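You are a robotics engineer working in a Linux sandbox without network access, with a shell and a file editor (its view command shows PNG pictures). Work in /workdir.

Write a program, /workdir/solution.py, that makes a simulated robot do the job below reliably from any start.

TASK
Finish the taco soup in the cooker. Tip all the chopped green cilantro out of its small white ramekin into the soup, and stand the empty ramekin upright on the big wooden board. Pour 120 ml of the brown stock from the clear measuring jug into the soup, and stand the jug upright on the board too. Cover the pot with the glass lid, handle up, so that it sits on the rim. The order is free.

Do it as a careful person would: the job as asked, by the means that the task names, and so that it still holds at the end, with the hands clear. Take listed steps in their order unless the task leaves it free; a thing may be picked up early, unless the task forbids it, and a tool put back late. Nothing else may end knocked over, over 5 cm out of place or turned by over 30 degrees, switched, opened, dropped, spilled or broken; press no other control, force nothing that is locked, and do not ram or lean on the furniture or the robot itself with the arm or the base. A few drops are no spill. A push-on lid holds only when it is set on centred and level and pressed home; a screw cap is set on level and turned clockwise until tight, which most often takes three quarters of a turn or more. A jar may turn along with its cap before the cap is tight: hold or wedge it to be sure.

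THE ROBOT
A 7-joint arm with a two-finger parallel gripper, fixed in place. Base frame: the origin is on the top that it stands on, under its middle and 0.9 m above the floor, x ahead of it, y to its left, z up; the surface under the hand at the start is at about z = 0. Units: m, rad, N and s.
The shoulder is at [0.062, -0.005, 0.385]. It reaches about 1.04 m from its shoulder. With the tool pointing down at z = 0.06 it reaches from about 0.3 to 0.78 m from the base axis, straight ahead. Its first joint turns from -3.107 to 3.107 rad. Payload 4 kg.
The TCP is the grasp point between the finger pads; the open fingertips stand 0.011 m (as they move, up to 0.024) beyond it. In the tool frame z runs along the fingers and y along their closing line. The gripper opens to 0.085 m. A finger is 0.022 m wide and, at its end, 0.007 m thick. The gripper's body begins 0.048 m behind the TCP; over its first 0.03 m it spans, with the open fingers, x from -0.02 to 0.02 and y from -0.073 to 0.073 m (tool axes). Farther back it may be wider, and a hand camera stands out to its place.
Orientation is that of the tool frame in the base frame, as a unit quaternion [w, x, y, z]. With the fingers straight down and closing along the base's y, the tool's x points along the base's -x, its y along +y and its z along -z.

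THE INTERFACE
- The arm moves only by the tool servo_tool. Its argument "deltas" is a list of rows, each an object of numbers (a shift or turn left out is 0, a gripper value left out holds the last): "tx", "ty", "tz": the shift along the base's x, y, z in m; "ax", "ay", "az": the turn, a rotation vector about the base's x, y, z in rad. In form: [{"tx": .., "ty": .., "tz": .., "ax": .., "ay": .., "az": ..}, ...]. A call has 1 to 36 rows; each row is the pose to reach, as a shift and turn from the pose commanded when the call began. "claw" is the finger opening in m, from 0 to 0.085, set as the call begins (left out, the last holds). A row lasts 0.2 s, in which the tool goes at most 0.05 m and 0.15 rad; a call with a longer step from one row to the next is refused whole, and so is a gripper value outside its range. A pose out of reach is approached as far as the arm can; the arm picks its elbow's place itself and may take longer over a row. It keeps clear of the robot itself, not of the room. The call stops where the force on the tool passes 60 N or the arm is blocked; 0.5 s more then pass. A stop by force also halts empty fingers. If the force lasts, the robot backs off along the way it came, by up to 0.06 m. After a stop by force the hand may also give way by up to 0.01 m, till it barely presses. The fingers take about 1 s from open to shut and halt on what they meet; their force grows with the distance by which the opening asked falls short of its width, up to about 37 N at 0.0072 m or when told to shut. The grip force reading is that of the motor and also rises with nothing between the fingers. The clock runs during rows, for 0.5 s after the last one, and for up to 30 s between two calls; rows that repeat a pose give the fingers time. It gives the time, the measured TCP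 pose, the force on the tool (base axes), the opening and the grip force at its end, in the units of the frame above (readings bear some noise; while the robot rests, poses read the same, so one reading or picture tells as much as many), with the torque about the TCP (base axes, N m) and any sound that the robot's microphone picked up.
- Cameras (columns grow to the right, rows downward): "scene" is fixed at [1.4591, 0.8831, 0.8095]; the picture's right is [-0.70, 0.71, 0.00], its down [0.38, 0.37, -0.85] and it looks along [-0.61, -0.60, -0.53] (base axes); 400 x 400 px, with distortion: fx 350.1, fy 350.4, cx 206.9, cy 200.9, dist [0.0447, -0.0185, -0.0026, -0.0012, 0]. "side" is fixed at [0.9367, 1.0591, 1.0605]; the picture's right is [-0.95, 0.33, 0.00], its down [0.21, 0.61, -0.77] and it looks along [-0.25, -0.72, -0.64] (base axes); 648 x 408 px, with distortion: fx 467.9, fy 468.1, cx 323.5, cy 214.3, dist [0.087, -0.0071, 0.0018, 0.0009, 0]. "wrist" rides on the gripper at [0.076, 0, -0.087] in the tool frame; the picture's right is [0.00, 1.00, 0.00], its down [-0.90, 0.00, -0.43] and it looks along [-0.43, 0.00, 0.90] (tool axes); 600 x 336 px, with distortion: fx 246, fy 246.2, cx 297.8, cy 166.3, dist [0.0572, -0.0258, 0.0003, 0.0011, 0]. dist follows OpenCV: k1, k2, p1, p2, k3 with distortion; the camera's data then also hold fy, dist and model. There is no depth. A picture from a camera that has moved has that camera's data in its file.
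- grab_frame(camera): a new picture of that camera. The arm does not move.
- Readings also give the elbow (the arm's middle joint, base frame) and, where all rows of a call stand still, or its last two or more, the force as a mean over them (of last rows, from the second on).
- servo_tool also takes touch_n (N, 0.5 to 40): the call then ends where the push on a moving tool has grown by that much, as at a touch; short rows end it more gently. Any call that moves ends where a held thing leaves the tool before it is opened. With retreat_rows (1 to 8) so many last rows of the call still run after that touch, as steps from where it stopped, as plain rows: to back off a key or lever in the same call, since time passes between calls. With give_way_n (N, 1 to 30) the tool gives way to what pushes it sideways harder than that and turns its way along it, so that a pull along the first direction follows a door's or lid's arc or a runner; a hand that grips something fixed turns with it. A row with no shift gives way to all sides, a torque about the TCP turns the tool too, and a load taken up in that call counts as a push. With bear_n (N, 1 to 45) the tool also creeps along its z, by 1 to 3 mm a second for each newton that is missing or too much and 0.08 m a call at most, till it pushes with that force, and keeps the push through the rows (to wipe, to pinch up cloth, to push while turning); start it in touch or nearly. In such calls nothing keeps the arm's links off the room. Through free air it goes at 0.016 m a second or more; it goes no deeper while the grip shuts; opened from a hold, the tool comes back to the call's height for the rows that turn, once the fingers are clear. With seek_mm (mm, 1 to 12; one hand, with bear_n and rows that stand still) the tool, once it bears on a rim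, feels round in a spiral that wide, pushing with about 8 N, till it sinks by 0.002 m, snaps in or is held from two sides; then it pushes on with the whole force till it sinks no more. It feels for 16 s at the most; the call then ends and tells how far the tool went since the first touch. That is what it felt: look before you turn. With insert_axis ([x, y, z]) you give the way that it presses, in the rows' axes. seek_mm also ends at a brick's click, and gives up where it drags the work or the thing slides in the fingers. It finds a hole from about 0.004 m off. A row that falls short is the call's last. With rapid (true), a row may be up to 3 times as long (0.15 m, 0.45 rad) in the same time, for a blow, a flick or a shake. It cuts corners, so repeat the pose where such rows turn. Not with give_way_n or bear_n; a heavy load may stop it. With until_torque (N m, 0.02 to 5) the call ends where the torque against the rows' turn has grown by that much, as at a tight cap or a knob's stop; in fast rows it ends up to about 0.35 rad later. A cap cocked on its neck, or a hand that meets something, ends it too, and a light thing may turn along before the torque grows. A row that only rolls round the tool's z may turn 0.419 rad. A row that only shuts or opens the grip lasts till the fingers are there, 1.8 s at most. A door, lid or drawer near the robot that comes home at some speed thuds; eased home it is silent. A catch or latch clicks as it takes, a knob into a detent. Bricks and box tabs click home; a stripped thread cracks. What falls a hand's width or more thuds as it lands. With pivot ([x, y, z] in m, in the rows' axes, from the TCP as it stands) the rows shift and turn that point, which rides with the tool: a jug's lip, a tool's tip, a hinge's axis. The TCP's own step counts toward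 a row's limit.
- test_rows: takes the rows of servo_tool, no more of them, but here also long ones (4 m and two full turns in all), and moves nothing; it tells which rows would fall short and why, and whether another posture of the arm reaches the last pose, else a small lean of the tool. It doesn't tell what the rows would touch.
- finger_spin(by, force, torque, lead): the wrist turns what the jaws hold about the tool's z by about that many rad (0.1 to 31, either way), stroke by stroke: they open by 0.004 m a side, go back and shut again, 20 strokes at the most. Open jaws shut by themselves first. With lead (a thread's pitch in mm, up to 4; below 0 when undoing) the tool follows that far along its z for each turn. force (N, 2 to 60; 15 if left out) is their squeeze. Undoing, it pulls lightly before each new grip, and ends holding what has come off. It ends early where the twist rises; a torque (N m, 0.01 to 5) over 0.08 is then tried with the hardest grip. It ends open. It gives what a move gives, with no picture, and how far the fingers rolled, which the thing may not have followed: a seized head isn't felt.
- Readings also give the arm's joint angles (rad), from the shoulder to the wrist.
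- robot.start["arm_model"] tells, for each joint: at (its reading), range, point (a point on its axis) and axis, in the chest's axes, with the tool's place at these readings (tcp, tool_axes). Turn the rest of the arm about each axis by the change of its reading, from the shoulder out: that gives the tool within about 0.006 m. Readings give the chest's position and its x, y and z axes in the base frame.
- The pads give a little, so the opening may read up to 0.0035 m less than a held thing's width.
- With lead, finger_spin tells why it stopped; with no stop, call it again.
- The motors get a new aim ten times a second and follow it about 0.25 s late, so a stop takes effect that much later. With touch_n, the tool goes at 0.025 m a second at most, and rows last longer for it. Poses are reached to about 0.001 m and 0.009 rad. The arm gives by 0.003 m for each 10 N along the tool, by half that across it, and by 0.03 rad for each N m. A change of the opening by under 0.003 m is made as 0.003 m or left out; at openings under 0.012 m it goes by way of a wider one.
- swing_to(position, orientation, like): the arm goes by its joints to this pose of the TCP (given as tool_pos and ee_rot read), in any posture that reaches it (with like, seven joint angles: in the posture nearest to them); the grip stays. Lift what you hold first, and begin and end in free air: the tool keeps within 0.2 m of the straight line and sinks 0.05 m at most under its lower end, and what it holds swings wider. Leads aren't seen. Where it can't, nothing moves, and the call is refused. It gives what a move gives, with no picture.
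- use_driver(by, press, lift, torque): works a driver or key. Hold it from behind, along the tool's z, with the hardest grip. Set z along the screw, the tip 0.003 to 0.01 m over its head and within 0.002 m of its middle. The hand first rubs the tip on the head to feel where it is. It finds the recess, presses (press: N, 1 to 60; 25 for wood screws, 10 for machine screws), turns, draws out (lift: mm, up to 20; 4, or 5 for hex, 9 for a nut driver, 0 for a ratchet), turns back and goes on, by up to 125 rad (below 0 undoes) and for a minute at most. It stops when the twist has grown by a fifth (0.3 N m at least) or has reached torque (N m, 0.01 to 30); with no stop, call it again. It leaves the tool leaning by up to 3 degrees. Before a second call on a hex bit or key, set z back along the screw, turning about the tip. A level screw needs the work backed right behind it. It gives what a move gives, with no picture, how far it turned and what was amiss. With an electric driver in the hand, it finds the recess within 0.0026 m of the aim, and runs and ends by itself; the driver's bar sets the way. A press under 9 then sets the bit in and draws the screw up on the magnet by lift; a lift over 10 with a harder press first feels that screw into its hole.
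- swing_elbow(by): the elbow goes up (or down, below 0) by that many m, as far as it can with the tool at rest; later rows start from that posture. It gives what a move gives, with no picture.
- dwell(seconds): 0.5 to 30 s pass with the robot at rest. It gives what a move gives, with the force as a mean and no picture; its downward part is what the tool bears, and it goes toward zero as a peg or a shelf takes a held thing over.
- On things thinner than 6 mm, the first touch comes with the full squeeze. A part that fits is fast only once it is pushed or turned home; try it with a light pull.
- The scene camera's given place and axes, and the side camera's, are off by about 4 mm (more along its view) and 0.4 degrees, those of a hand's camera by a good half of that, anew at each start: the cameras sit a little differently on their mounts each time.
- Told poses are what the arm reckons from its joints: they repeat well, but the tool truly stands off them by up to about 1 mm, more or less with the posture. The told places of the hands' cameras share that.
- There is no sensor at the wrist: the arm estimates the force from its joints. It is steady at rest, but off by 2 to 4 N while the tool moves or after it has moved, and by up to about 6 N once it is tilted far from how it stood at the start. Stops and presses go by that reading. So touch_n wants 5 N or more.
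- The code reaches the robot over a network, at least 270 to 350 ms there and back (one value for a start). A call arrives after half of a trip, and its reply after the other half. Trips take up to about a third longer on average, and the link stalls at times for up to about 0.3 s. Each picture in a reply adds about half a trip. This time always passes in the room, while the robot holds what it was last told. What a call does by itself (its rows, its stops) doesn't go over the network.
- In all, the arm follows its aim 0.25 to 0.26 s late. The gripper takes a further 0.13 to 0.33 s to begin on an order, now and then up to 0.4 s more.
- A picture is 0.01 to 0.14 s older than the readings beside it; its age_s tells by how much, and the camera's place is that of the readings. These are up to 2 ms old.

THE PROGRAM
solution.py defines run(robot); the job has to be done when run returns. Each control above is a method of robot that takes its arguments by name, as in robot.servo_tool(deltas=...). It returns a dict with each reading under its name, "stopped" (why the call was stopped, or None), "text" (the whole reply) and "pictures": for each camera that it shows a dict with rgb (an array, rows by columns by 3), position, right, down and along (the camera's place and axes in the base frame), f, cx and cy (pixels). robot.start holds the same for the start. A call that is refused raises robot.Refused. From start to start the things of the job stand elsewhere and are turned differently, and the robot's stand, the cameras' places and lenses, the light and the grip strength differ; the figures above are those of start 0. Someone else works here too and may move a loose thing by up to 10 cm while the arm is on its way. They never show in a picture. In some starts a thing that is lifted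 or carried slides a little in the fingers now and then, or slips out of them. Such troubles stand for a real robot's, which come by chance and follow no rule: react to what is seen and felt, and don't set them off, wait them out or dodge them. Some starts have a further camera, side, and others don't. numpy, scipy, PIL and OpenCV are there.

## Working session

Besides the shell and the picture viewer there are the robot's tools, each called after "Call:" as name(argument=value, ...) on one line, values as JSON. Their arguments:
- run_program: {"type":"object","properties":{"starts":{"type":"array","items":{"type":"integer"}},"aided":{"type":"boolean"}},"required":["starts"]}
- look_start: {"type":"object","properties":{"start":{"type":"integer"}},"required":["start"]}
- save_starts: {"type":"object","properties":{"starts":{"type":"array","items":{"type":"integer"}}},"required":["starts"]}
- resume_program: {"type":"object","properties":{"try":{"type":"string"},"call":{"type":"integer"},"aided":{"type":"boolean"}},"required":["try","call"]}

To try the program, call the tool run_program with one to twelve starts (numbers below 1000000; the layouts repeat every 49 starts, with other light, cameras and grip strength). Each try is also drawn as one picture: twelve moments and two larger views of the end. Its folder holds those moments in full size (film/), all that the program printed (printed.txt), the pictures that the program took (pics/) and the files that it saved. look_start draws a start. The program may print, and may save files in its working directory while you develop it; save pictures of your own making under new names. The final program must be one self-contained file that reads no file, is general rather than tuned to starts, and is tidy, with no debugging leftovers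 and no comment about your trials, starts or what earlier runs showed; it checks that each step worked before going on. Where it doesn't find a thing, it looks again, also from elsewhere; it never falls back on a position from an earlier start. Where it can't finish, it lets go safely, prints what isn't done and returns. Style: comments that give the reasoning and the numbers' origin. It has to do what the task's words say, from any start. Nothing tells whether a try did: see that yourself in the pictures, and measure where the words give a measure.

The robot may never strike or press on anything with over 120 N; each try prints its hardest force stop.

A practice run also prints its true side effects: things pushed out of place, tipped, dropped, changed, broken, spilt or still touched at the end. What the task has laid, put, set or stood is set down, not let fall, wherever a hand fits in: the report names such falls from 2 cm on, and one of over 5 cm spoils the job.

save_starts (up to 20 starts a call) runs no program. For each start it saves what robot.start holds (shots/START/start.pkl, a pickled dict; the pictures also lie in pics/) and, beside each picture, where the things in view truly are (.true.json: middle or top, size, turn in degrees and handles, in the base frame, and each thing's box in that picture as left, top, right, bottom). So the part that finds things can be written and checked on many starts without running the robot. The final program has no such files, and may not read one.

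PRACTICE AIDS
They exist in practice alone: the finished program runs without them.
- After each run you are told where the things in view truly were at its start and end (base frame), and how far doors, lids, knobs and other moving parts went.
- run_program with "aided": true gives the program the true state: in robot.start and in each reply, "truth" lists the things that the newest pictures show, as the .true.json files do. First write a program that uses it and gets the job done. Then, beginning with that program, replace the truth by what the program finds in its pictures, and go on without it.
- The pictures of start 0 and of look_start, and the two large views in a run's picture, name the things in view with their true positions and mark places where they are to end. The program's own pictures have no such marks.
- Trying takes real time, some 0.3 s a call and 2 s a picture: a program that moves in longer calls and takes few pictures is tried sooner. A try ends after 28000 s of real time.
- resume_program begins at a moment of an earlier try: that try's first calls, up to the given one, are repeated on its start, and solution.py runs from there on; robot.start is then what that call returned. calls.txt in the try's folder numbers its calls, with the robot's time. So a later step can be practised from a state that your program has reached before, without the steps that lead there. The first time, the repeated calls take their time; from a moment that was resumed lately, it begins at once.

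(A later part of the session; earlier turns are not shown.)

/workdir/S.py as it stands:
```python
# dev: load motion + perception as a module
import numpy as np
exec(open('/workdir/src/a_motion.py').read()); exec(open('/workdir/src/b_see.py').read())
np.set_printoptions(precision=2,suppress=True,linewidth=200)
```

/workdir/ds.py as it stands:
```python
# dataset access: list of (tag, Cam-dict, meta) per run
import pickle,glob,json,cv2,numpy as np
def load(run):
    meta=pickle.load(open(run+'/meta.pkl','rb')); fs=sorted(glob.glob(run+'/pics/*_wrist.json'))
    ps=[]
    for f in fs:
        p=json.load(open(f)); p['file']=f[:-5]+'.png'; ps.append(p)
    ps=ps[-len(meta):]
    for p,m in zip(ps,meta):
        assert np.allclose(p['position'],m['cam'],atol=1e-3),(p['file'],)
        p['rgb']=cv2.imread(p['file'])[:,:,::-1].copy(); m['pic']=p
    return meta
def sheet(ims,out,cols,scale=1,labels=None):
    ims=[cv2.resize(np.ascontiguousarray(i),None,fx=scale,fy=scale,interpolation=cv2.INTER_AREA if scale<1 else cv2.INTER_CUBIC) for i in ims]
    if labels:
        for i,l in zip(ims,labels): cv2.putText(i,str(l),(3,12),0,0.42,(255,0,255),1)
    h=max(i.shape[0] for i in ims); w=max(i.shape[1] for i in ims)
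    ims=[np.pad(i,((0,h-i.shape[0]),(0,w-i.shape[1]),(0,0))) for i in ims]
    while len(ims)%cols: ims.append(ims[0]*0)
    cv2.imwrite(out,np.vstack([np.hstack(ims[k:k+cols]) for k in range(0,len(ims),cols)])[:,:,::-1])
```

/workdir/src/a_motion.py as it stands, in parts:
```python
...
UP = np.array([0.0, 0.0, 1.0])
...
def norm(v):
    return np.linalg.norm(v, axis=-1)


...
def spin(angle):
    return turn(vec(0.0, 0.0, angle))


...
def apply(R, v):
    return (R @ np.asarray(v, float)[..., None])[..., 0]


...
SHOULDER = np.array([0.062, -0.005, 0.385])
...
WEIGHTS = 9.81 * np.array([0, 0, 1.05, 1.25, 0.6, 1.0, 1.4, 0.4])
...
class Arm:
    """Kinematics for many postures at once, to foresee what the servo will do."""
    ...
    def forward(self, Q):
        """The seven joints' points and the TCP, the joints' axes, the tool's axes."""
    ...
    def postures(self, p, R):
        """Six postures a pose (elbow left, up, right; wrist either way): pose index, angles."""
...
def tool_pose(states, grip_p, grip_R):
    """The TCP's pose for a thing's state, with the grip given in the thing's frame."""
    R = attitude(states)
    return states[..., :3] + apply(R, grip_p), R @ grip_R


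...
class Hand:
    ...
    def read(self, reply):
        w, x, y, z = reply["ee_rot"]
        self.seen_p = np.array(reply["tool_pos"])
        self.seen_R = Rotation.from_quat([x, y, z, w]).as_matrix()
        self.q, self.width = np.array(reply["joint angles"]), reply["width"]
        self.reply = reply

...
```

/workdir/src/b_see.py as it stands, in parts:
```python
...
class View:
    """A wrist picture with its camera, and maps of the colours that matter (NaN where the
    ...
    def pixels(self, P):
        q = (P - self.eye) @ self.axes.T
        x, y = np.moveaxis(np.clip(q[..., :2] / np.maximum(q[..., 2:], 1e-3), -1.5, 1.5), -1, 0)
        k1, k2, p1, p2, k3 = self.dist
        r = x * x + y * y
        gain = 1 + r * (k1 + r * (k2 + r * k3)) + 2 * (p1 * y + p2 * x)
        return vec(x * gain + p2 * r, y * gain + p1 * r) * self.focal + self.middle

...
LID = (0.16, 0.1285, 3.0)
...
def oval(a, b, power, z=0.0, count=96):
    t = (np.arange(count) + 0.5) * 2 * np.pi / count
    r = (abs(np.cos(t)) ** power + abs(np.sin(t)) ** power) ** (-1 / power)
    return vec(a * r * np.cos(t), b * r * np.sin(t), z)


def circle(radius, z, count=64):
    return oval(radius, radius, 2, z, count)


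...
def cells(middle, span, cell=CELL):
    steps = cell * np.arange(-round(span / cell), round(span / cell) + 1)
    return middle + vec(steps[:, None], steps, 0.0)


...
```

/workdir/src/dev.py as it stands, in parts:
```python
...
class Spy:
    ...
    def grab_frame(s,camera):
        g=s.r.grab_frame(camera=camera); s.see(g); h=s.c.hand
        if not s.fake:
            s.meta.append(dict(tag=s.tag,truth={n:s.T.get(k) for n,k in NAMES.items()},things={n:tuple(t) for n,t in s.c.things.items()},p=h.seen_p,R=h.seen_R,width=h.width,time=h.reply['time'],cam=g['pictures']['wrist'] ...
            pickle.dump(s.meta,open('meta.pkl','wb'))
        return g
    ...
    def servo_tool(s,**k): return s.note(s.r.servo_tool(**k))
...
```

```bash
cd /workdir && for s in 113 130; do echo == $s; awk '/pinpoint/{f=1} f' runs/015_start$s/log.txt | grep -vE "refused|search|study pot" | sed -E "s/\['achieve', 'cover_pot', //; s/, 'carry', 'follow'//; s/  +/ /g" | cut -c1-170 | head -48; done
```

```text
== 113
pinpoint err [ 1.5 -1.6 0. ] 1
study lid [0.975 0.009 0. ] 4 err [ 0.5 -1.8 0. ] 0 t 775.7
DRAW lid
TROUBLE Trouble('the lid is no longer where it was') 'draw_nearer', 'draw_nearer', 'take', 'last_look', 'last_look'] 793.3
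pinpoint err [ 1.7 -1.2 0. ] 0
study lid [1.019 0.037 0. ] 3 err [-0. -1.6 0. ] 0 t 820.7
DRAW lid
grip lid lean 54 around -8 lip 0 shift [-0.529 0.368] err [-0.5 -1.2 0. ] 0
 t855.1 w0.0157 [0. 0. 0.] tilt 0 hand 0.2 z [0.0, 0.082] F [-2.3, 3.1, -3.4]
 t856.9 w0.0157 [-1. 0. -0.] tilt 0 hand 0.3 z [0.0, 0.081] F [1.5, 2.6, 2.4]
pinpoint err [ 1.8 -1.7 0. ] 0
study lid [0.703 0.022 0. ] 4 err [-0.1 -2.3 0. ] 1 t 882.7
grip lid lean 28 around 53 lip 0 shift [0.131 0.513] err [-0. -1.8 0. ] 1
 t907.6 w0.0157 [0. 0. 0.] tilt 0 hand 0.3 z [0.012, 0.094] F [1.1, 0.0, -7.9]
down lid [0.652 0.498 0.193] r 0.82 ease 0.98
 stop stopped in row 7: the held thing left the tool; the commanded pose is None 909.9 [0.704, 0.0222, 0.2849]
 t909.9 w0.0000 [ 2. 15. -216.] tilt 0 hand 0.2 z [0.0, 0.081] F [0.9, 0.0, 1.1]
TROUBLE Trouble('the arm fell short (stopped in row 7: the held thing left the tool; the commanded pose is now the measured one)') 'move_lid', 'set_down'] 909.9
pinpoint err [ 1.5 -1.1 0. ] 1
study lid [0.706 0.037 0. ] 2 err [ 0.7 -0.6 0. ] 0 t 933.8
grip lid lean 28 around 53 lip 0 shift [-0.113 -0.668] err [ 0.6 -1.3 0. ] 0
 t958.0 w0.0157 [0. 0. 0.] tilt 0 hand 0.2 z [0.011, 0.093] F [0.5, 0.0, -9.1]
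down lid [0.651 0.499 0.193] r 0.82 ease 0.98
 t964.0 w0.0157 [-1. 1. -5.] tilt 1 hand 0.3 z [0.262, 0.351] F [-0.3, -1.5, -8.9]
 t965.6 w0.0157 [-0. 2. -5.] tilt 1 hand 1.0 z [0.214, 0.301] F [1.4, -1.4, -7.8]
TROUBLE Trouble('the arm fell short (out of reach)') 'move_lid', 'set_down', 'set_down'] 965.6
 t971.9 w0.0157 [ -1. 4. -11.] tilt 2 hand 0.9 z [0.067, 0.165] F [1.3, 0.0, -7.4]
 stop stopped in row 4: the force on the tool changed by as much as was aske None 976.3 [0.707, 0.0381, 0.0801]
 t976.3 w0.0157 [ -1. 5. -11.] tilt 0 hand 0.7 z [0.0, 0.081] F [-0.6, -1.8, -3.2]
pinpoint err [ 1.5 -1.2 0. ] 0
study lid [0.707 0.043 0. ] 3 err [ 0.1 -0.7 0. ] -0 t 1002.2
grip lid lean 28 around 53 lip 0 shift [-0.083 -0.686] err [-0. -1.4 0. ] -0
 t1026.5 w0.0157 [0. 0. 0.] tilt 0 hand 0.2 z [0.011, 0.093] F [0.9, 0.7, -8.5]
down lid [0.651 0.499 0.193] r 0.82 ease 0.98
 t1031.7 w0.0157 [-1. 1. -0.] tilt 0 hand 0.1 z [0.269, 0.351] F [0.3, -0.6, -9.1]
 t1033.3 w0.0157 [-1. 1. 0.] tilt 1 hand 1.0 z [0.221, 0.309] F [0.4, -1.4, -9.6]
TROUBLE Trouble('the arm fell short (out of reach)') 'move_lid', 'set_down', 'set_down'] 1033.3
 t1039.6 w0.0157 [-1. 2. -6.] tilt 1 hand 0.6 z [0.074, 0.163] F [0.0, -1.3, -6.5]
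 stop stopped in row 4: the force on the tool changed by as much as was aske None 1044.3 [0.7084, 0.0444, 0.0741]
 t1044.3 w0.0157 [-1. 2. -6.] tilt 0 hand 0.8 z [0.0, 0.081] F [-0.1, -1.9, -0.5]
pinpoint err [ 1.7 -0.9 0. ] 0
study lid [0.709 0.047 0. ] 4 err [ 0.2 -0.9 0. ] -0 t 1068.1
grip lid lean 28 around 53 lip 0 shift [-0.039 -0.525] err [ 0.1 -1.4 0. ] -0
 t1091.5 w0.0157 [0. 0. 0.] tilt 0 hand 0.2 z [0.011, 0.093] F [1.0, 0.4, -8.9]
down lid [0.652 0.499 0.193] r 0.82 ease 0.98
 t1096.8 w0.0157 [-1. 0. 0.] tilt 0 hand 0.2 z [0.268, 0.352] F [0.6, -1.0, -9.1]
 t1098.4 w0.0157 [-0. 0. 0.] tilt 1 hand 0.8 z [0.221, 0.306] F [-0.2, 0.2, -8.5]
TROUBLE Trouble('the arm fell short (out of reach)') 'move_lid', 'set_down', 'set_down'] 1098.4
== 130
pinpoint err [-0.2 3.6 0. ] 1
study lid [ 0.945 -0.006 0. ] 90 err [1.2 2.5 0. ] 1 t 350.0
DRAW lid
grip lid lean 44 around -98 lip 0 shift [-0.105 -0.646] err [1.1 1.9 0. ] 1
 t384.3 w0.0156 [0. 0. 0.] tilt 0 hand 0.1 z [0.0, 0.082] F [0.9, -0.4, -8.4]
 t386.1 w0.0156 [-0. -0. -0.] tilt 0 hand 0.3 z [0.0, 0.081] F [3.5, -0.6, 0.1]
pinpoint err [0.1 3.7 0. ] 0
study lid [0.733 0.112 0. ] 90 err [0.7 2.3 0. ] 0 t 411.5
grip lid lean 36 around -158 lip 0 shift [-0.668 -0.798] err [0.1 1.5 0. ] 0
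 t434.7 w0.0156 [0. 0. 0.] tilt 0 hand 0.1 z [0.011, 0.092] F [-1.8, 0.4, -8.8]
down lid [0.7 0.504 0.193] r 0.86 ease 0.61
 t440.3 w0.0156 [ 1. 1. -1.] tilt 0 hand 0.1 z [0.268, 0.35] F [0.5, -1.8, -9.2]
 t441.8 w0.0156 [ 1. 2. -1.] tilt 2 hand 1.6 z [0.207, 0.299] F [0.0, -0.7, -11.4]
TROUBLE Trouble('the arm fell short (out of reach)') 'move_lid', 'set_down', 'set_down'] 441.8
 t447.6 w0.0156 [ 0. 0. -1.] tilt 2 hand 1.7 z [0.089, 0.181] F [-1.2, 0.4, -9.4]
 stop stopped in row 5: the force on the tool changed by as much as was aske None 452.8 [0.7359, 0.1127, 0.0682]
 t452.8 w0.0156 [ 1. 1. -1.] tilt 0 hand 1.5 z [0.0, 0.081] F [-2.0, 0.5, -5.3]
pinpoint err [0.6 3. 0. ] 1
study lid [0.736 0.115 0. ] 90 err [1.1 1.3 0. ] 0 t 476.8
grip lid lean 36 around -158 lip 0 shift [-0.628 -0.189] err [0.4 1.1 0. ] 0
 t501.2 w0.0156 [0. 0. 0.] tilt 0 hand 0.2 z [0.012, 0.093] F [-0.8, 0.3, -8.9]
down lid [0.701 0.503 0.193] r 0.86 ease 0.61
 t506.6 w0.0156 [ 1. 1. -0.] tilt 0 hand 0.3 z [0.268, 0.351] F [0.2, -0.1, -9.1]
 t508.1 w0.0156 [ 1. 1. -0.] tilt 2 hand 1.5 z [0.21, 0.303] F [0.5, 0.2, -10.4]
TROUBLE Trouble('the arm fell short (out of reach)') 'move_lid', 'set_down', 'set_down'] 508.1
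 t514.0 w0.0156 [ 0. -1. 1.] tilt 1 hand 1.3 z [0.087, 0.177] F [-1.2, 0.4, -9.1]
 stop stopped in row 5: the force on the tool changed by as much as was aske None 519.1 [0.7377, 0.1152, 0.0683]
 t519.1 w0.0156 [-0. 0. 0.] tilt 0 hand 1.2 z [0.0, 0.081] F [-1.2, 2.0, -6.9]
pinpoint err [0.7 2.9 0. ] 1
study lid [0.739 0.117 0. ] 91 err [0.4 2.1 0. ] -0 t 543.9
TROUBLE Trouble('the lid is no longer where it was') 'move_lid', 'take', 'last_look', 'last_look'] 555.6
pinpoint err [0.7 3. 0. ] 1
study lid [0.694 0.145 0. ] 91 err [0.8 2.3 0. ] -0 t 580.8
grip lid lean 36 around -158 lip 0 shift [-0.668 -0.723] err [0.1 1.5 0. ] -0
 t605.4 w0.0156 [0. 0. 0.] tilt 0 hand 0.1 z [0.012, 0.093] F [-1.4, -0.1, -10.2]
down lid [0.701 0.503 0.193] r 0.86 ease 0.62
 t610.8 w0.0156 [ 0. 2. -0.] tilt 0 hand 0.2 z [0.268, 0.35] F [0.8, -0.2, -9.6]
 t612.6 w0.0156 [ 1. 2. -0.] tilt 1 hand 1.3 z [0.216, 0.306] F [0.4, -1.2, -9.9]
TROUBLE Trouble('the arm fell short (out of reach)') 'move_lid', 'set_down', 'set_down'] 612.6
 t618.4 w0.0156 [ 0. -0. 0.] tilt 1 hand 1.1 z [0.082, 0.172] F [-0.5, 0.6, -9.0]
 stop stopped in row 5: the force on the tool changed by as much as was aske None 623.2 [0.6961, 0.1446, 0.0681]
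 t623.2 w0.0156 [ 0. 1. -0.] tilt 0 hand 1.1 z [0.0, 0.081] F [-0.1, 0.0, -8.1]
pinpoint err [0.8 2.8 0. ] 1
study lid [0.696 0.146 0. ] 91 err [0.4 1.5 0. ] 0 t 646.5
grip lid lean 36 around -158 lip 0 shift [-0.607 -0.026] err [-0.3 1.5 0. ] 0
 t670.8 w0.0156 [0. 0. 0.] tilt 0 hand 0.1 z [0.012, 0.093] F [-1.5, 0.9, -10.0]
down lid [0.701 0.503 0.193] r 0.86 ease 0.57
 t676.2 w0.0156 [ 0. 2. -1.] tilt 0 hand 0.1 z [0.269, 0.35] F [0.1, -1.8, -9.6]
```

```bash
cd /workdir && awk '/pinpoint/{f=1} f' runs/015_start98/log.txt | cut -c1-200 | head -30; grep -c refused runs/015_start*/log.txt | tr '\n' ' '; grep -h refused runs/015_start*/log.txt | cut -c1-72 | sort | uniq -c; grep -m3 -i -A1 "refus" runs/015_start98/calls.txt | cut -c1-400
```

```text
pinpoint err [-0.2  0.3  0. ] -0
   search lid 0.83 moved 0 [0.05  0.385 0.   ]
study lid [0.05  0.385 0.   ] 1 err [-1.1 -0.3  0. ] 0 t 723.5
   refused it found no way there; nothing moved [ 0.14  0.56 -1.46  1.62  0.04  1.32  1.33] [ 1.34  0.21 -0.34  1.5   0.08  1.46 -1.65]
   refused it found no way there; nothing moved [ 0.14  0.56 -1.46  1.62  0.04  1.32  1.33] [ 1.33  0.21 -0.34  1.5   0.07  1.47 -1.65]
   refused it found no way there; nothing moved [ 0.14  0.56 -1.46  1.62  0.04  1.32  1.33] [ 1.34  0.2  -0.34  1.5   0.08  1.46 -1.66]
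   refused it found no way there; nothing moved [ 0.14  0.56 -1.46  1.62  0.04  1.32  1.33] [ 1.33  0.21 -0.34  1.49  0.07  1.47 -1.64]
   refused it found no way there; nothing moved [ 0.14  0.56 -1.46  1.62  0.04  1.32  1.33] [ 1.34  0.2  -0.34  1.51  0.08  1.46 -1.66]
   refused it found no way there; nothing moved [ 0.14  0.56 -1.46  1.62  0.04  1.32  1.33] [ 1.33  0.2  -0.34  1.51  0.08  1.45 -1.66]
   refused it found no way there; nothing moved [ 0.14  0.56 -1.46  1.62  0.04  1.32  1.33] [ 1.33  0.19 -0.35  1.51  0.08  1.45 -1.66]
   refused it found no way there; nothing moved [ 0.14  0.56 -1.46  1.62  0.04  1.32  1.33] [ 1.33  0.19 -0.35  1.52  0.08  1.44 -1.66]
   refused it found no way there; nothing moved [ 0.11  0.2  -0.04  1.2   0.01  1.74  1.33] [ 1.34  0.21 -0.34  1.5   0.08  1.46 -1.65]
   refused it found no way there; nothing moved [ 0.11  0.2  -0.04  1.2   0.01  1.74  1.33] [ 1.33  0.21 -0.34  1.5   0.07  1.47 -1.65]
   refused it found no way there; nothing moved [ 0.11  0.2  -0.04  1.2   0.01  1.74  1.33] [ 1.34  0.2  -0.34  1.5   0.08  1.46 -1.66]
   refused it found no way there; nothing moved [ 0.11  0.2  -0.04  1.2   0.01  1.74  1.33] [ 1.33  0.21 -0.34  1.49  0.07  1.47 -1.64]
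   refused it found no way there; nothing moved [ 0.11  0.2  -0.04  1.2   0.01  1.74  1.33] [ 1.34  0.2  -0.34  1.51  0.08  1.46 -1.66]
   refused it found no way there; nothing moved [ 0.11  0.2  -0.04  1.2   0.01  1.74  1.33] [ 1.33  0.2  -0.34  1.51  0.08  1.45 -1.66]
   refused it found no way there; nothing moved [ 0.11  0.2  -0.04  1.2   0.01  1.74  1.33] [ 1.33  0.19 -0.35  1.51  0.08  1.45 -1.66]
   refused it found no way there; nothing moved [ 0.11  0.2  -0.04  1.2   0.01  1.74  1.33] [ 1.33  0.19 -0.35  1.52  0.08  1.44 -1.66]
   refused it found no way there; nothing moved [ 0.7   0.2  -0.04  1.2   0.01  1.74  1.32] [ 1.34  0.21 -0.34  1.5   0.08  1.46 -1.65]
   refused it found no way there; nothing moved [ 0.7   0.2  -0.04  1.2   0.01  1.74  1.32] [ 1.33  0.21 -0.34  1.5   0.07  1.47 -1.65]
   refused it found no way there; nothing moved [ 0.7   0.2  -0.04  1.2   0.01  1.74  1.32] [ 1.34  0.2  -0.34  1.5   0.08  1.46 -1.66]
   refused it found no way there; nothing moved [ 0.7   0.2  -0.04  1.2   0.01  1.74  1.32] [ 1.33  0.21 -0.34  1.49  0.07  1.47 -1.64]
   refused it found no way there; nothing moved [ 0.7   0.2  -0.04  1.2   0.01  1.74  1.32] [ 1.34  0.2  -0.34  1.51  0.08  1.46 -1.66]
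   refused it found no way there; nothing moved [ 0.7   0.2  -0.04  1.2   0.01  1.74  1.32] [ 1.33  0.2  -0.34  1.51  0.08  1.45 -1.66]
   refused it found no way there; nothing moved [ 0.7   0.2  -0.04  1.2   0.01  1.74  1.32] [ 1.33  0.19 -0.35  1.51  0.08  1.45 -1.66]
   refused it found no way there; nothing moved [ 0.7   0.2  -0.04  1.2   0.01  1.74  1.32] [ 1.33  0.19 -0.35  1.52  0.08  1.44 -1.66]
   refused it found no way there; nothing moved [ 0.7   0.2  -0.04  1.2   0.01  1.74  1.32] [1.34 0.2  0.   1.2  0.   1.74 1.32]
   refused it found no way there; nothing moved [ 0.7   0.2  -0.04  1.2   0.01  1.74  1.32] [ 1.34  0.21 -0.34  1.5   0.08  1.46 -1.65]
   refused it found no way there; nothing moved [ 0.7   0.2  -0.04  1.2   0.01  1.74  1.32] [ 1.33  0.21 -0.34  1.5   0.07  1.47 -1.65]
runs/015_start100/log.txt:0 runs/015_start103/log.txt:2 runs/015_start113/log.txt:1 runs/015_start118/log.txt:0 runs/015_start122/log.txt:0 runs/015_start123/log.txt:0 runs/015_start124/log.txt:2 runs/015_start127/log.txt:0 runs/015_start130/log.txt:0 runs/015_start141/log.txt:0 runs/015_start98/log.txt:257 runs/015_start99/log.txt:0       8    refused it found no way there; nothing moved [ 0.11  0.2  -0.04  1.2 
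      8    refused it found no way there; nothing moved [ 0.14  0.56 -1.46  1.62
     17    refused it found no way there; nothing moved [ 0.7   0.2  -0.04  1.2 
     32    refused it found no way there; nothing moved [ 1.27  0.2  -0.04  1.2 
      2    refused it found no way there; nothing moved [ 1.27  0.3  -0.32  1.4 
      8    refused it found no way there; nothing moved [ 1.28  0.2  -0.04  1.2 
     24    refused it found no way there; nothing moved [ 1.28  0.2  -0.05  1.2 
     16    refused it found no way there; nothing moved [ 1.28  0.2  -0.06  1.2 
      8    refused it found no way there; nothing moved [ 1.29  0.2  -0.03  1.2 
      8    refused it found no way there; nothing moved [ 1.29  0.2  -0.04  1.2 
     32    refused it found no way there; nothing moved [ 1.29  0.2  -0.06  1.2 
      8    refused it found no way there; nothing moved [ 1.3   0.18  0.31  1.66
     32    refused it found no way there; nothing moved [ 1.3   0.2  -0.04  1.2 
      8    refused it found no way there; nothing moved [ 1.3   0.2  -0.05  1.2 
     16    refused it found no way there; nothing moved [ 1.31  0.18  0.31  1.66
     16    refused it found no way there; nothing moved [ 1.31  0.18  0.32  1.66
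      8    refused it found no way there; nothing moved [ 1.32  0.18  0.33  1.66
      8    refused it found no way there; nothing moved [ 1.32  0.18  0.34  1.66
      1    refused it found no way there; nothing moved [-0.23 -0.38  0.44  1.76
      1    refused it found no way there; nothing moved [-0.23 -0.39  0.43  1.77
      1    refused it found no way there; nothing moved [-0.91  0.74 -0.2   0.74
```

```bash
cd /workdir && ls runs/015_start113; grep -nE " (96[0-9]|90[5-9])\.[0-9]" runs/015_start113/calls.txt | cut -c1-250; cat > t35.py <<'E'
import ds,pickle
from S import *
for s in (99,103,113,123,124,127,130):
    M=ds.load(f'runs/015_start{s}'); arm=Arm(pickle.load(open(f'shots/{s%49}/start.pkl','rb')))
    m=[m for m in M if m['tag']=='over lid'][0]
    i,Q=arm.postures(m['p'][None],m['R'][None]); pts,ax,_=arm.forward(Q[:3])
    lev=apply(pts-pts[:,1:2],np.cross(ax[:,1],UP)); T=abs(lev@WEIGHTS+(lev[:,7]+0.03)*8.2)
    P0,R0=tool_pose(m['state'],*m['grip'])
    print(s,'r %.3f'%norm(m['p'][:2]-SHOULDER[:2]),'wrist r',norm(pts[0,5,:2]-SHOULDER[:2]).round(3),T,(m['p']-P0)*1000,Q[1])
E
python3 t35.py
```

```text
calls.txt
film
film.png
log.txt
meta.pkl
pics
printed.txt
solution.py
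321:321 907.6 s servo_tool
322:322 909.9 s servo_tool
342:342 964.0 s servo_tool
343:343 964.4 s grab_frame
344:344 965.6 s servo_tool
99 r 0.740 wrist r 0.644 [33.9  33.7  33.23] [ 0.    0.12 -0.69] [ 0.9   0.9   0.29  0.75 -0.11  1.19 -0.75]
103 r 0.704 wrist r 0.653 [33.51 33.4  33.1 ] [0.24 0.28 0.59] [ 0.9   0.92  0.26  0.65 -0.14  1.41 -0.75]
113 r 0.776 wrist r 0.634 [34.14 34.28 34.05] [ 0.66 -0.35  0.65] [ 0.7   0.87  0.14  0.84 -0.29  0.97 -0.57]
123 r 0.648 wrist r 0.595 [30.43 30.36 29.73] [-0.39  0.55  0.02] [ 0.11  0.75  0.22  1.   -0.15  1.23 -0.7 ]
124 r 0.741 wrist r 0.634 [33.93 33.92 33.61] [ 0.43  0.01 -0.31] [-0.88  0.89  0.19  0.77 -0.18  1.15 -0.59]
127 r 0.581 wrist r 0.556 [27.72 27.27 26.11] [ 0.51 -0.04  0.09] [ 0.37  0.66  0.33  1.2  -0.05  1.23 -0.88]
130 r 0.817 wrist r 0.644 [35.44 35.12 34.53] [-0.16 -0.7  -0.8 ] [ 0.87  0.92  0.35  0.85 -0.11  0.8  -0.76]
```

```bash
cd /workdir && for s in 99 103 124 141 100; do echo == $s; awk '/^down lid/{f=1} f' runs/015_start$s/log.txt | grep -vE "refused|study pot" | sed -E "s/  +/ /g; s/stopped in row.*None/touch/" | cut -c1-140 | head -22; done; grep -h -E "^pinpoint|^grip lid" runs/015_start*/log.txt | sed -E 's/.*shift.*err/L/; s/pinpoint err/P/; s/ +/ /g; s/ 0\. \]/]/' | uniq | tr '\n' ' '
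```

```text
== 99
down lid [0.599 0.503 0.193] r 0.78 ease 1.00
 t432.5 w0.0155 [1. 1. 1.] tilt 0 hand 0.3 z [0.269, 0.35] F [-1.8, -0.1, -9.5]
 t434.3 w0.0155 [ 1. 1. -0.] tilt 0 hand 0.6 z [0.229, 0.313] F [0.6, 3.1, -10.4]
 stop touch 437.5 [0.6009, 0.5034, 0.2586]
 t437.5 w0.0155 [1. 0. 0.] tilt 0 hand 0.2 z [0.192, 0.274] F [-0.8, -1.1, -2.6]
 search lid 0.56 moved 1 [0.6 0.503 0.193]
study lid [0.6 0.503 0.193] -0 err [-0.1 0.6 0. ] -0 t 450.9
 search pot 0.68 moved 2 [0.6 0.501 0. ]
== 103
down lid [0.55 0.5 0.193] r 0.74 ease 0.96
 t787.2 w0.0153 [-0. -1. -0.] tilt 0 hand 0.4 z [0.27, 0.353] F [-2.0, -0.8, -10.2]
 t789.1 w0.0153 [-0. -0. -0.] tilt 0 hand 0.2 z [0.24, 0.322] F [0.1, -1.5, -7.2]
 stop touch 792.4 [0.5516, 0.5006, 0.2563]
 t792.4 w0.0153 [-0. -1. -0.] tilt 0 hand 0.1 z [0.192, 0.273] F [-3.0, -0.1, -7.3]
 search lid 0.54 moved 1 [0.551 0.5 0.193]
study lid [0.551 0.5 0.193] 0 err [-0.2 0.4 0. ] 0 t 805.6
 search pot 0.62 moved 1 [0.55 0.501 0. ]
== 124
down lid [ 0.502 -0.599 0.193] r 0.78 ease 0.99
 t759.9 w0.0155 [ 1. -1. -4.] tilt 0 hand 0.2 z [0.265, 0.348] F [-0.9, 1.7, -8.1]
 t761.6 w0.0155 [ 1. -1. -3.] tilt 0 hand 0.2 z [0.236, 0.319] F [1.2, 0.1, -5.1]
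 stop touch 764.6 [0.5018, -0.6008, 0.263]
 t764.6 w0.0155 [ 1. -1. -4.] tilt 0 hand 0.2 z [0.192, 0.274] F [-4.4, 1.9, -3.0]
 search lid 0.54 moved 2 [ 0.504 -0.6 0.193]
study lid [ 0.504 -0.6 0.193] 90 err [ 0.7 -0.2 0. ] -0 t 777.5
 search pot 0.67 moved 0 [ 0.502 -0.599 0. ]
== 141
down lid [ 0.55 -0.151 0.193] r 0.57 ease 0.92
 t749.7 w0.0156 [-0. -0. 0.] tilt 0 hand 0.0 z [0.264, 0.346] F [-0.6, 2.3, -8.2]
 t751.3 w0.0156 [-1. -0. 1.] tilt 0 hand 0.1 z [0.233, 0.315] F [-0.3, -0.1, -7.3]
 stop touch 754.5 [0.5508, -0.1491, 0.2647]
 t754.5 w0.0156 [-1. -0. 1.] tilt 0 hand 0.2 z [0.192, 0.274] F [-0.6, 1.1, -6.7]
 search lid 0.69 moved 2 [ 0.548 -0.149 0.193]
study lid [ 0.548 -0.149 0.193] 0 err [ 0.3 -1.4 0. ] 0 t 769.5
 search pot 0.73 moved 2 [ 0.55 -0.152 0. ]
grip lid lean 1 around -142 lip 0 shift [-0.813 0.577] err [-0.5 -0.9 0. ] 0
 t791.5 w0.0152 [0. 0. 0.] tilt 0 hand 0.1 z [0.203, 0.286] F [0.1, 0.8, -8.2]
down lid [ 0.55 -0.152 0.193] r 0.57 ease 0.92
 t792.7 w0.0152 [0. 0. 0.] tilt 0 hand 0.1 z [0.216, 0.299] F [-0.2, 1.9, -8.2]
 t794.6 w0.0152 [ 0. 0. -0.] tilt 0 hand 0.1 z [0.216, 0.3] F [-0.2, 1.8, -8.1]
 stop touch 797.0 [0.5503, -0.152, 0.254]
 t797.0 w0.0152 [-0. -0. -0.] tilt 0 hand 0.3 z [0.192, 0.274] F [-0.6, 2.3, -5.9]
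 search lid 0.68 moved 2 [ 0.551 -0.153 0.193]
study lid [ 0.551 -0.153 0.193] 0 err [ 0.4 -1.4 0. ] 0 t 812.2
 search pot 0.72 moved 0 [ 0.55 -0.153 0. ]
== 100
down lid [ 0.55 -0.15 0.193] r 0.57 ease 0.87
 t663.5 w0.0151 [-1. 1. 0.] tilt 0 hand 0.2 z [0.269, 0.351] F [0.4, 0.9, -9.7]
 t665.0 w0.0151 [-1. 1. 1.] tilt 0 hand 0.1 z [0.238, 0.321] F [-1.9, -0.5, -6.8]
 stop touch 668.2 [0.5503, -0.1509, 0.2564]
 t668.2 w0.0151 [-1. 1. 1.] tilt 0 hand 0.1 z [0.192, 0.273] F [-1.7, -0.1, -6.1]
 search lid 0.64 moved 1 [ 0.551 -0.149 0.193]
study lid [ 0.551 -0.149 0.193] 180 err [-0.2 0.9 0. ] -0 t 681.8
 search pot 0.61 moved 1 [ 0.551 -0.149 0. ]
P [0.3 0.1] -0 L [ 0.7 -0.9] 0 P [0.6 0.3] -0 L [-0.4 -0.6] 0 P [0.3 0.] 0 L [ 0.2 -0.2] -0 P [ 1.5 -1.6] 1 P [ 1.7 -1.2] 0 L [-0.5 -1.2] 0 P [ 1.8 -1.7] 0 L [-0. -1.8] 1 P [ 1.5 -1.1] 1 L [ 0.6 -1.3] 0 P [ 1.5 -1.2] 0 L [-0. -1.4] -0 P [ 1.7 -0.9] 0 L [ 0.1 -1.4] -0 P [ 1.8 -1.2] 0 L [ 0.3 -1.6] 0 P [ 1.2 -1.1] 0 L [ 0.1 -1.7] 0 P [-0.4 -1.1] -0 L [ 0.9 -0.6] -1 P [-0.2 -1.2] -0 L [0.4 0.] 0 P [2.8 1.2] 1 L [1.6 0.5] -0 P [2.5 1.3] 1 L [1. 0.1] -0 P [2.1 0.9] -0 P [2.7 0.2] -0 L [ 0.3 -1.2] 0 P [2.1 0.6] 1 L [ 0.2 -0.5] -0 P [0.6 1.5] 0 L [-0.4 1.2] 0 P [0.6 1.6] 0 L [0.6 0.7] 0 P [-0.2 3.6] 1 L [1.1 1.9] 1 P [0.1 3.7] 0 L [0.1 1.5] 0 P [0.6 3.] 1 L [0.4 1.1] 0 P [0.7 2.9] 1 P [0.7 3.] 1 L [0.1 1.5] -0 P [0.8 2.8] 1 L [-0.3 1.5] 0 P [0.4 2.8] 1 L [0.5 1.] 0 P [0.4 2.7] 1 L [0.2 1.4] 0 P [ 0.2 -0.6] -0 L [-0.2 -1.1] -0 L [-0.5 -0.9] 0 P [-0.2 0.3] -0 P [0. 0.6] -0 P [-0.4 0.5] -1 P [-0.2 0.6] -1 P [-0.2 0.6] -0 P [-0.4 0.6] -1 P [-0.5 0.8] -1 P [-0.3 0.7] -1 P [-1.2 2.7] -0 L [-0.2 0.7] -0 P [-1. 2.6] 0 L [0. 0.9] -0 
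```

```bash
cd /workdir && cat > t36.py <<'E'
import ds,pickle
from S import *
exec(open('src/c_job.py').read())
ims=[];lab=[]
for s in (103,124,130,99,113,98):
    M=ds.load(f'runs/015_start{s}'); i=[k for k,m in enumerate(M) if m['tag']=='way'][-1]; m=M[i]; v=View(m['pic'])
    im=m['pic']['rgb'].copy(); n='jug' if s==98 else 'lid'
    nxt=[k for k in M[i+1:] if k['tag']==n][0]; f,y=nxt['things'][n]
    cv2.polylines(im,[np.int32(v.pixels(f+(oval(*LID) if n=='lid' else circle(.05,0))@spin(y).T))],True,(255,0,255),1)
    ims.append(im); lab.append(s)
ds.sheet(ims,'v/a.png',2,1.15,lab)
E
python3 t36.py
```

```text
(no output)
```

View /workdir/v/a.png

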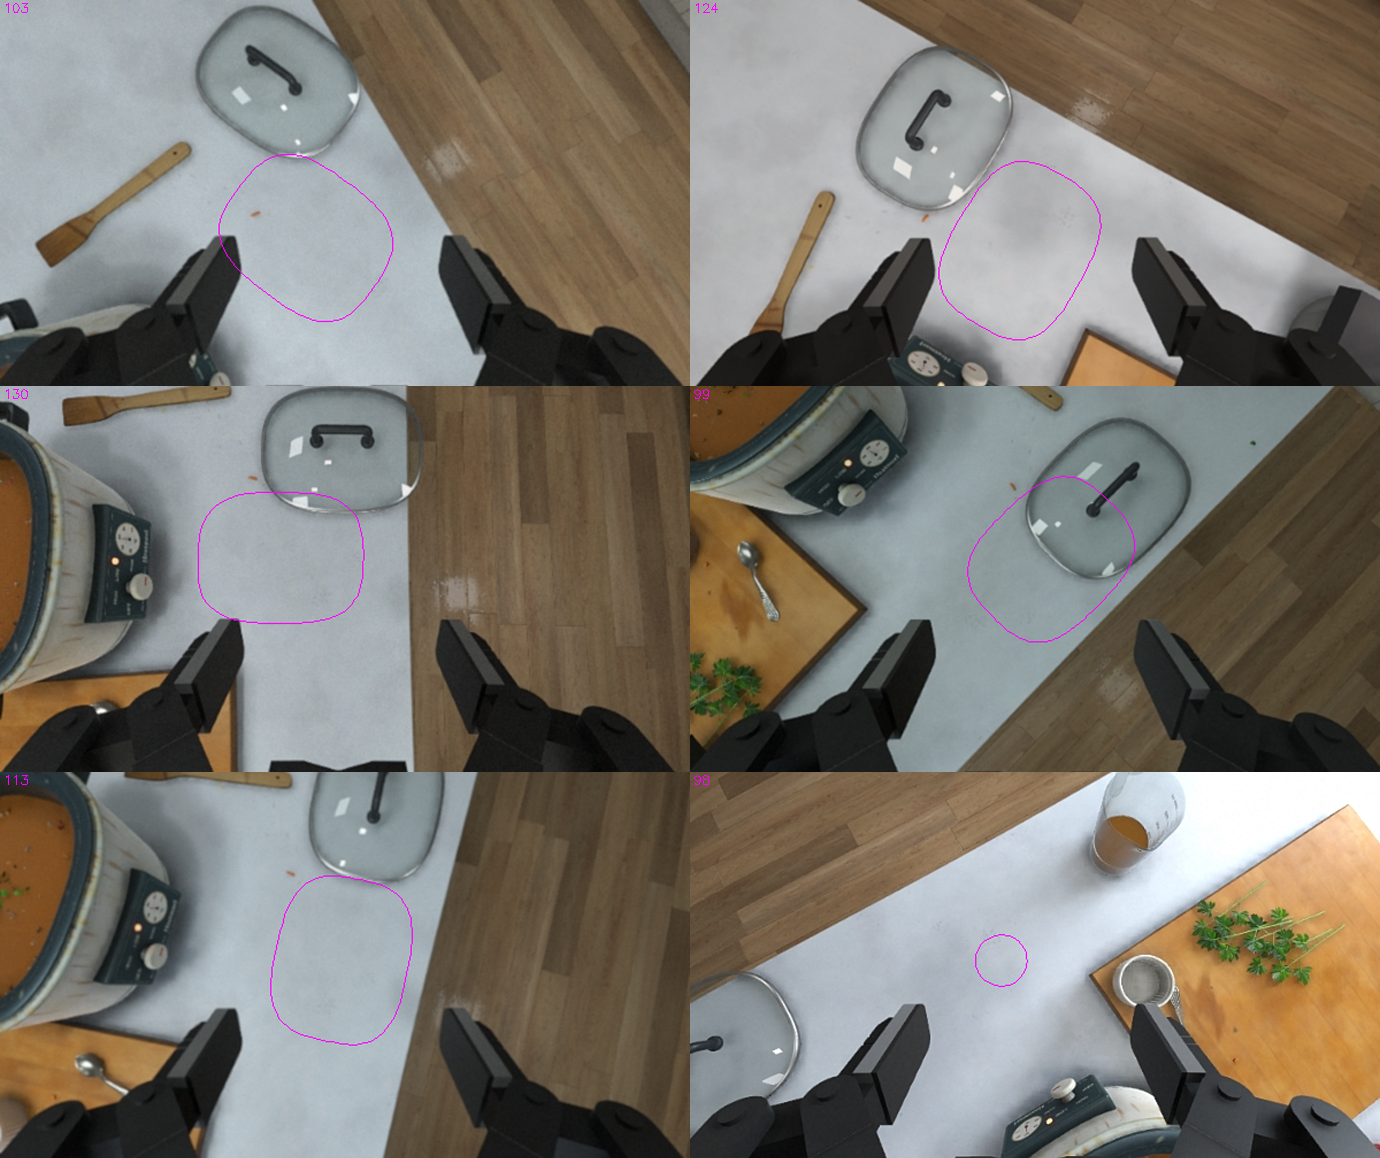

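```bash
cd /workdir && cat > t37.py <<'E'
import ds,pickle
from S import *
def over(m,mid,span,z,cell):
    v=View(m['pic']); P=cells(np.array([*mid[:2],z]),span,cell)[::-1,::-1]; uv=v.pixels(P).astype(np.float32)
    return cv2.remap(m['pic']['rgb'],uv,None,cv2.INTER_CUBIC)
if __name__=='__main__':
  ims=[];lab=[]
  for s in (100,122,141,118):
    M=ds.load(f'runs/015_start{s}'); B=[m for m in M if m['tag']=='board']
    for m in (B[0],B[-1]): ims.append(over(m,[.88,.0],.17,.032,.001)); lab.append(s)
  for s in (103,113,118,124):
    M=ds.load(f'runs/015_start{s}'); R=[m for m in M if m['tag']=='ramekin']
    ims.append(np.vstack([np.hstack([over(m,m['truth']['ramekin']['centre'],.05,m['truth']['ramekin']['centre'][2],.0006) for m in R[k:k+2]]) for k in (0,2)])); lab.append(s)
  ds.sheet(ims,'v/a.png',4,1,lab)
E
python3 t37.py
```

```text
(no output)
```

View /workdir/v/a.png

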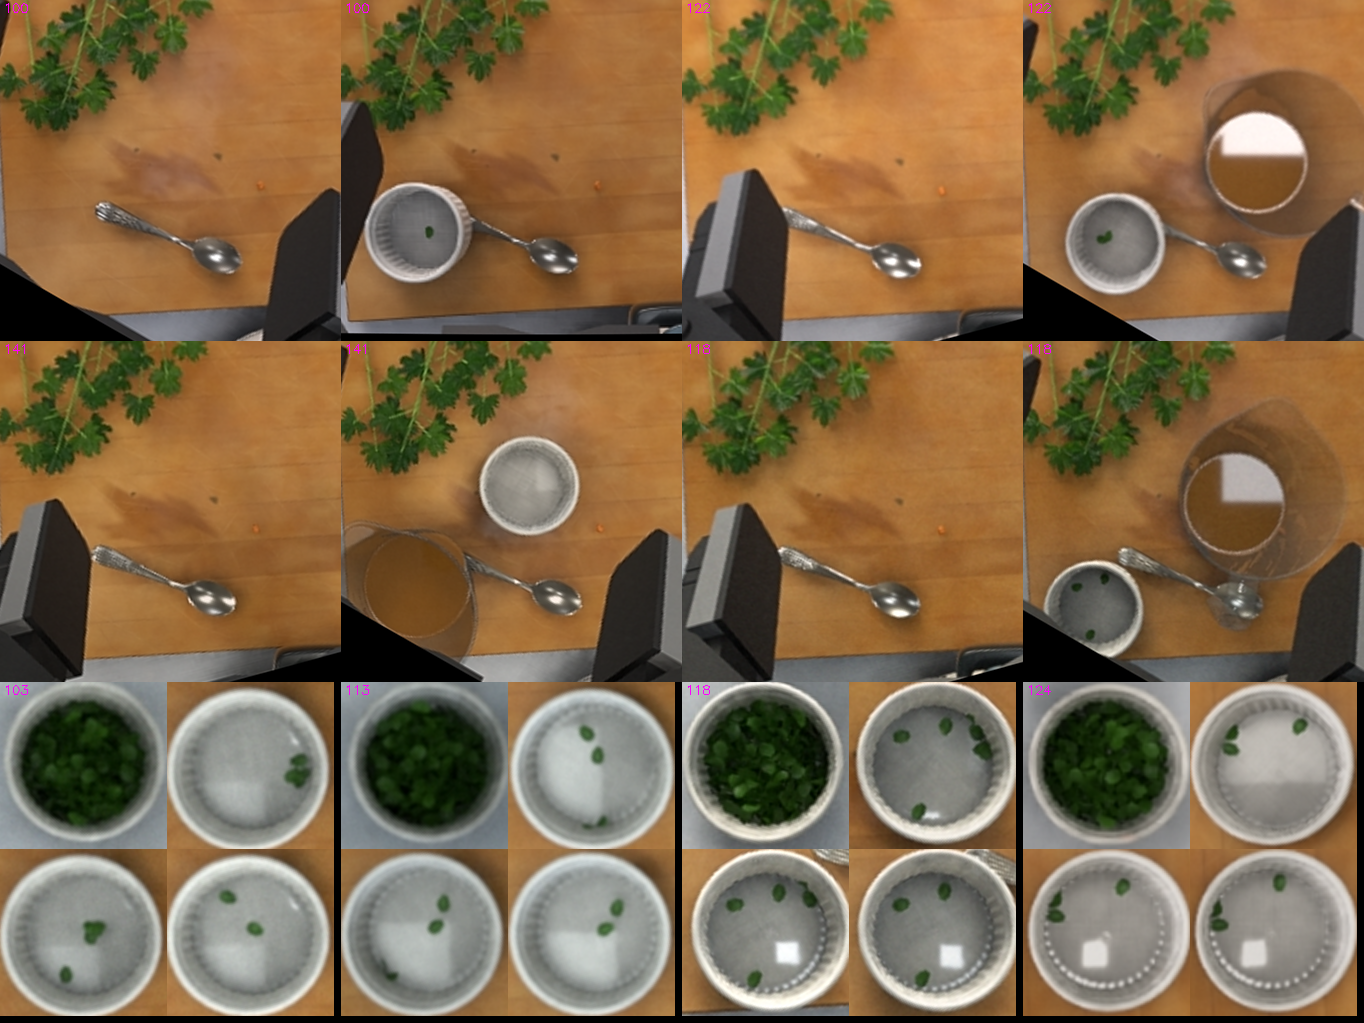

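```bash
cd /workdir && cat > t38.py <<'E'
from t37 import *
ims=[];lab=[]
for s in (118,113,99):
    M=ds.load(f'runs/015_start{s}')
    for tag,k in(('over ramekin',0),('tipped ramekin',0)):
        m=[m for m in M if m['tag']==tag][k]; ims.append(m['pic']['rgb'][:,100:500]); lab.append(f'{s} {tag}')
    m=[m for m in M if m['tag']=='pot'][1]; ims.append(over(m,m['truth']['pot']['centre'],.134,.135,.0008)); lab.append(s)
ds.sheet(ims,'v/a.png',3,1.1,lab)
E
python3 t38.py; grep -A12 -m1 "^grip ramekin" runs/015_start118/log.txt | cut -c1-130
```

```text
grip ramekin lean 52 around 127 lip -90 shift [-2.1   1.05] err [-0.1 -1.   0. ] -50
   t109.3 w0.0097 [0. 0. 0.] tilt 1 hand 0.2 z [0.01, 0.058] F [-0.8, -2.1, -3.9]
   t113.3 w0.0097 [-0.  1.  1.] tilt 1 hand 0.4 z [0.249, 0.296] F [2.1, -0.8, -3.4]
   t118.0 w0.0097 [1. 0. 0.] tilt 80 hand 79.9 z [0.232, 0.364] F [0.7, -1.8, -2.7]
   t122.2 w0.0097 [1. 1. 0.] tilt 160 hand 160.1 z [0.358, 0.445] F [0.4, -3.0, -2.6]
   t124.3 w0.0097 [1. 0. 0.] tilt 160 hand 160.1 z [0.358, 0.445] F [3.0, -3.8, -2.0]
   t128.6 w0.0097 [ 1.  1. -0.] tilt 80 hand 80.1 z [0.232, 0.363] F [-0.1, -0.3, -2.3]
   t132.4 w0.0097 [1. 1. 0.] tilt 1 hand 0.3 z [0.25, 0.297] F [0.4, -4.6, -2.2]
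down ramekin [ 0.908 -0.051  0.078] r 0.91 ease 1.00
   t136.6 w0.0097 [1. 0. 0.] tilt 1 hand 0.1 z [0.075, 0.123] F [-0.3, -0.6, -1.4]
   stop stopped in row 5: the force on the tool changed by as much as was aske None 139.9 [0.903, 0.0222, 0.0799]
   t139.9 w0.0097 [ 0.  1. -0.] tilt 1 hand 0.3 z [0.032, 0.079] F [-0.1, -2.9, -1.4]
   search ramekin 0.96 moved 1 [ 0.889 -0.015  0.032]
```

View /workdir/v/a.png

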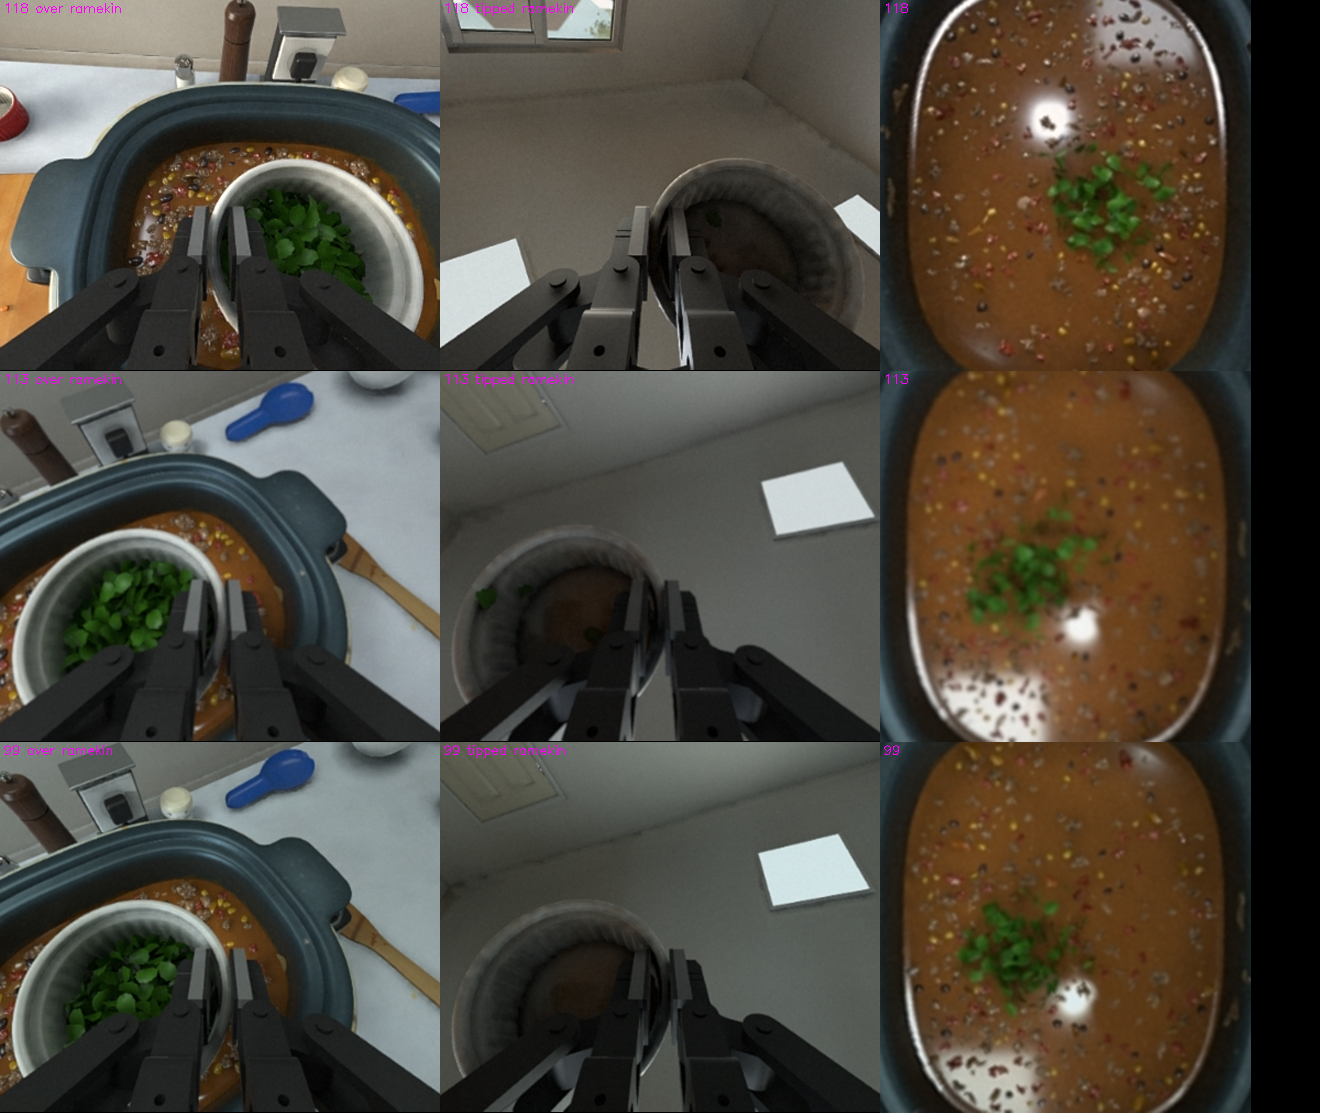

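```bash
cd /workdir && cp solution.py /tmp/sol015.py; grep -E " 12[2-6]\.[0-9] s" runs/015_start118/calls.txt; grep -A6 -m1 "^grip ramekin" runs/015_start113/log.txt | cut -c1-80 | tail -2; python3 - <<'E'
import ds
M=ds.load('runs/015_start113'); print([m['time'] for m in M if m['tag']=='tipped ramekin'])
E
cat > solution.py <<'E'
def run(robot):
    robot.grab_frame(camera='wrist')
    for rows in ([.04,0,.04,0,.04,0,0],[.08,.08,0,0,.08,.08,0,0,.08,.08,0,0],[.08,0,.08,0,.08,0,.08,0,0],[.07,.14,.14,0,0,.14,.14,0,0,.14,.14,0,0],[.14,0,.14,0,.14,0,.14,0,0]):
        g=robot.servo_tool(deltas=[{'tz':z} for z in rows],rapid=True)
        print(g['time'],g['stopped'],g['tool_pos'],g['width'])
        robot.grab_frame(camera='wrist')
E
```

```text
41 122.2 s servo_tool
42 124.3 s servo_tool
43 124.6 s grab_frame
   t122.1 w0.0089 [ 1. -2. -1.] tilt 157 hand 159.9 z [0.356, 0.447] F [-0.9, 2.
   t126.5 w0.0081 [ 2. -3. -0.] tilt 75 hand 79.9 z [0.23, 0.358] F [-1.1, 3.7, 
[122.1, 204.3, 288.0]
```

```bash
cd /workdir && grep -E " 12[0-3]\.[0-9] s" runs/015_start113/calls.txt
```

```text
42 122.1 s servo_tool
43 122.5 s grab_frame
```

Call:
resume_program(try="015_start118", call=42, aided=true)

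```text
start 118: the program ran to its end; ended at 142 s after 11 calls; force stops 0; side effects: cilantro cup tipped; cilantro cup is still touched; picture: runs/016_start118/film.png
truly, at the start (base frame, m): cilantro ramekin middle [0.638, 0.152, 0.023], turned -130.0 degrees; cooker pot middle [0.55, -0.15, 0.14], turned -180.0 degrees; wooden board middle [1.027, -0.043, 0.016], turned -177.0 degrees; measuring jug middle [0.778, 0.39, 0.073], turned -160.0 degrees; glass lid middle [0.193, 0.341, 0.04], turned -85.0 degrees; cooker pot rim top [0.55, -0.15, 0.193], turned -180.0 degrees
truly, at the end (base frame, m): cilantro ramekin middle [0.54, -0.164, 0.401], turned 102.0 degrees; cooker pot middle [0.55, -0.15, 0.14], turned -180.0 degrees; wooden board middle [1.027, -0.043, 0.016], turned -177.0 degrees; measuring jug middle [0.778, 0.39, 0.073], turned -160.0 degrees; glass lid middle [0.193, 0.341, 0.04], turned -85.0 degrees; cooker pot rim top [0.55, -0.15, 0.193], turned -180.0 degrees; multi-cooker middle [0.549, -0.148, 0.097], turned -180.0 degrees; cooker dial middle [0.583, 0.031, 0.082], turned to 180.0 degrees (shut 0.0, open 180.0); multi-cooker plug middle [0.465, -0.475, 0.09], turned 180.0 degrees; pepper mill middle [0.58, -0.495, 0.09], turned 180.0 degrees; multi-cooker cord middle [0.418, -0.378, 0.008]
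truly, parts that move: cooker dial turns from 0 (shut) to 180 (open) degrees: 180 at the start, 180 to 180 on the way, 180 at the end
127.0 None [0.552, -0.2072, 0.3868] 0.0097
130.7 None [0.5523, -0.2075, 0.3863] 0.0097
133.9 None [0.5523, -0.207, 0.387] 0.0097
138.1 None [0.5519, -0.2073, 0.3866] 0.0097
141.6 None [0.5519, -0.2069, 0.3869] 0.0097
```

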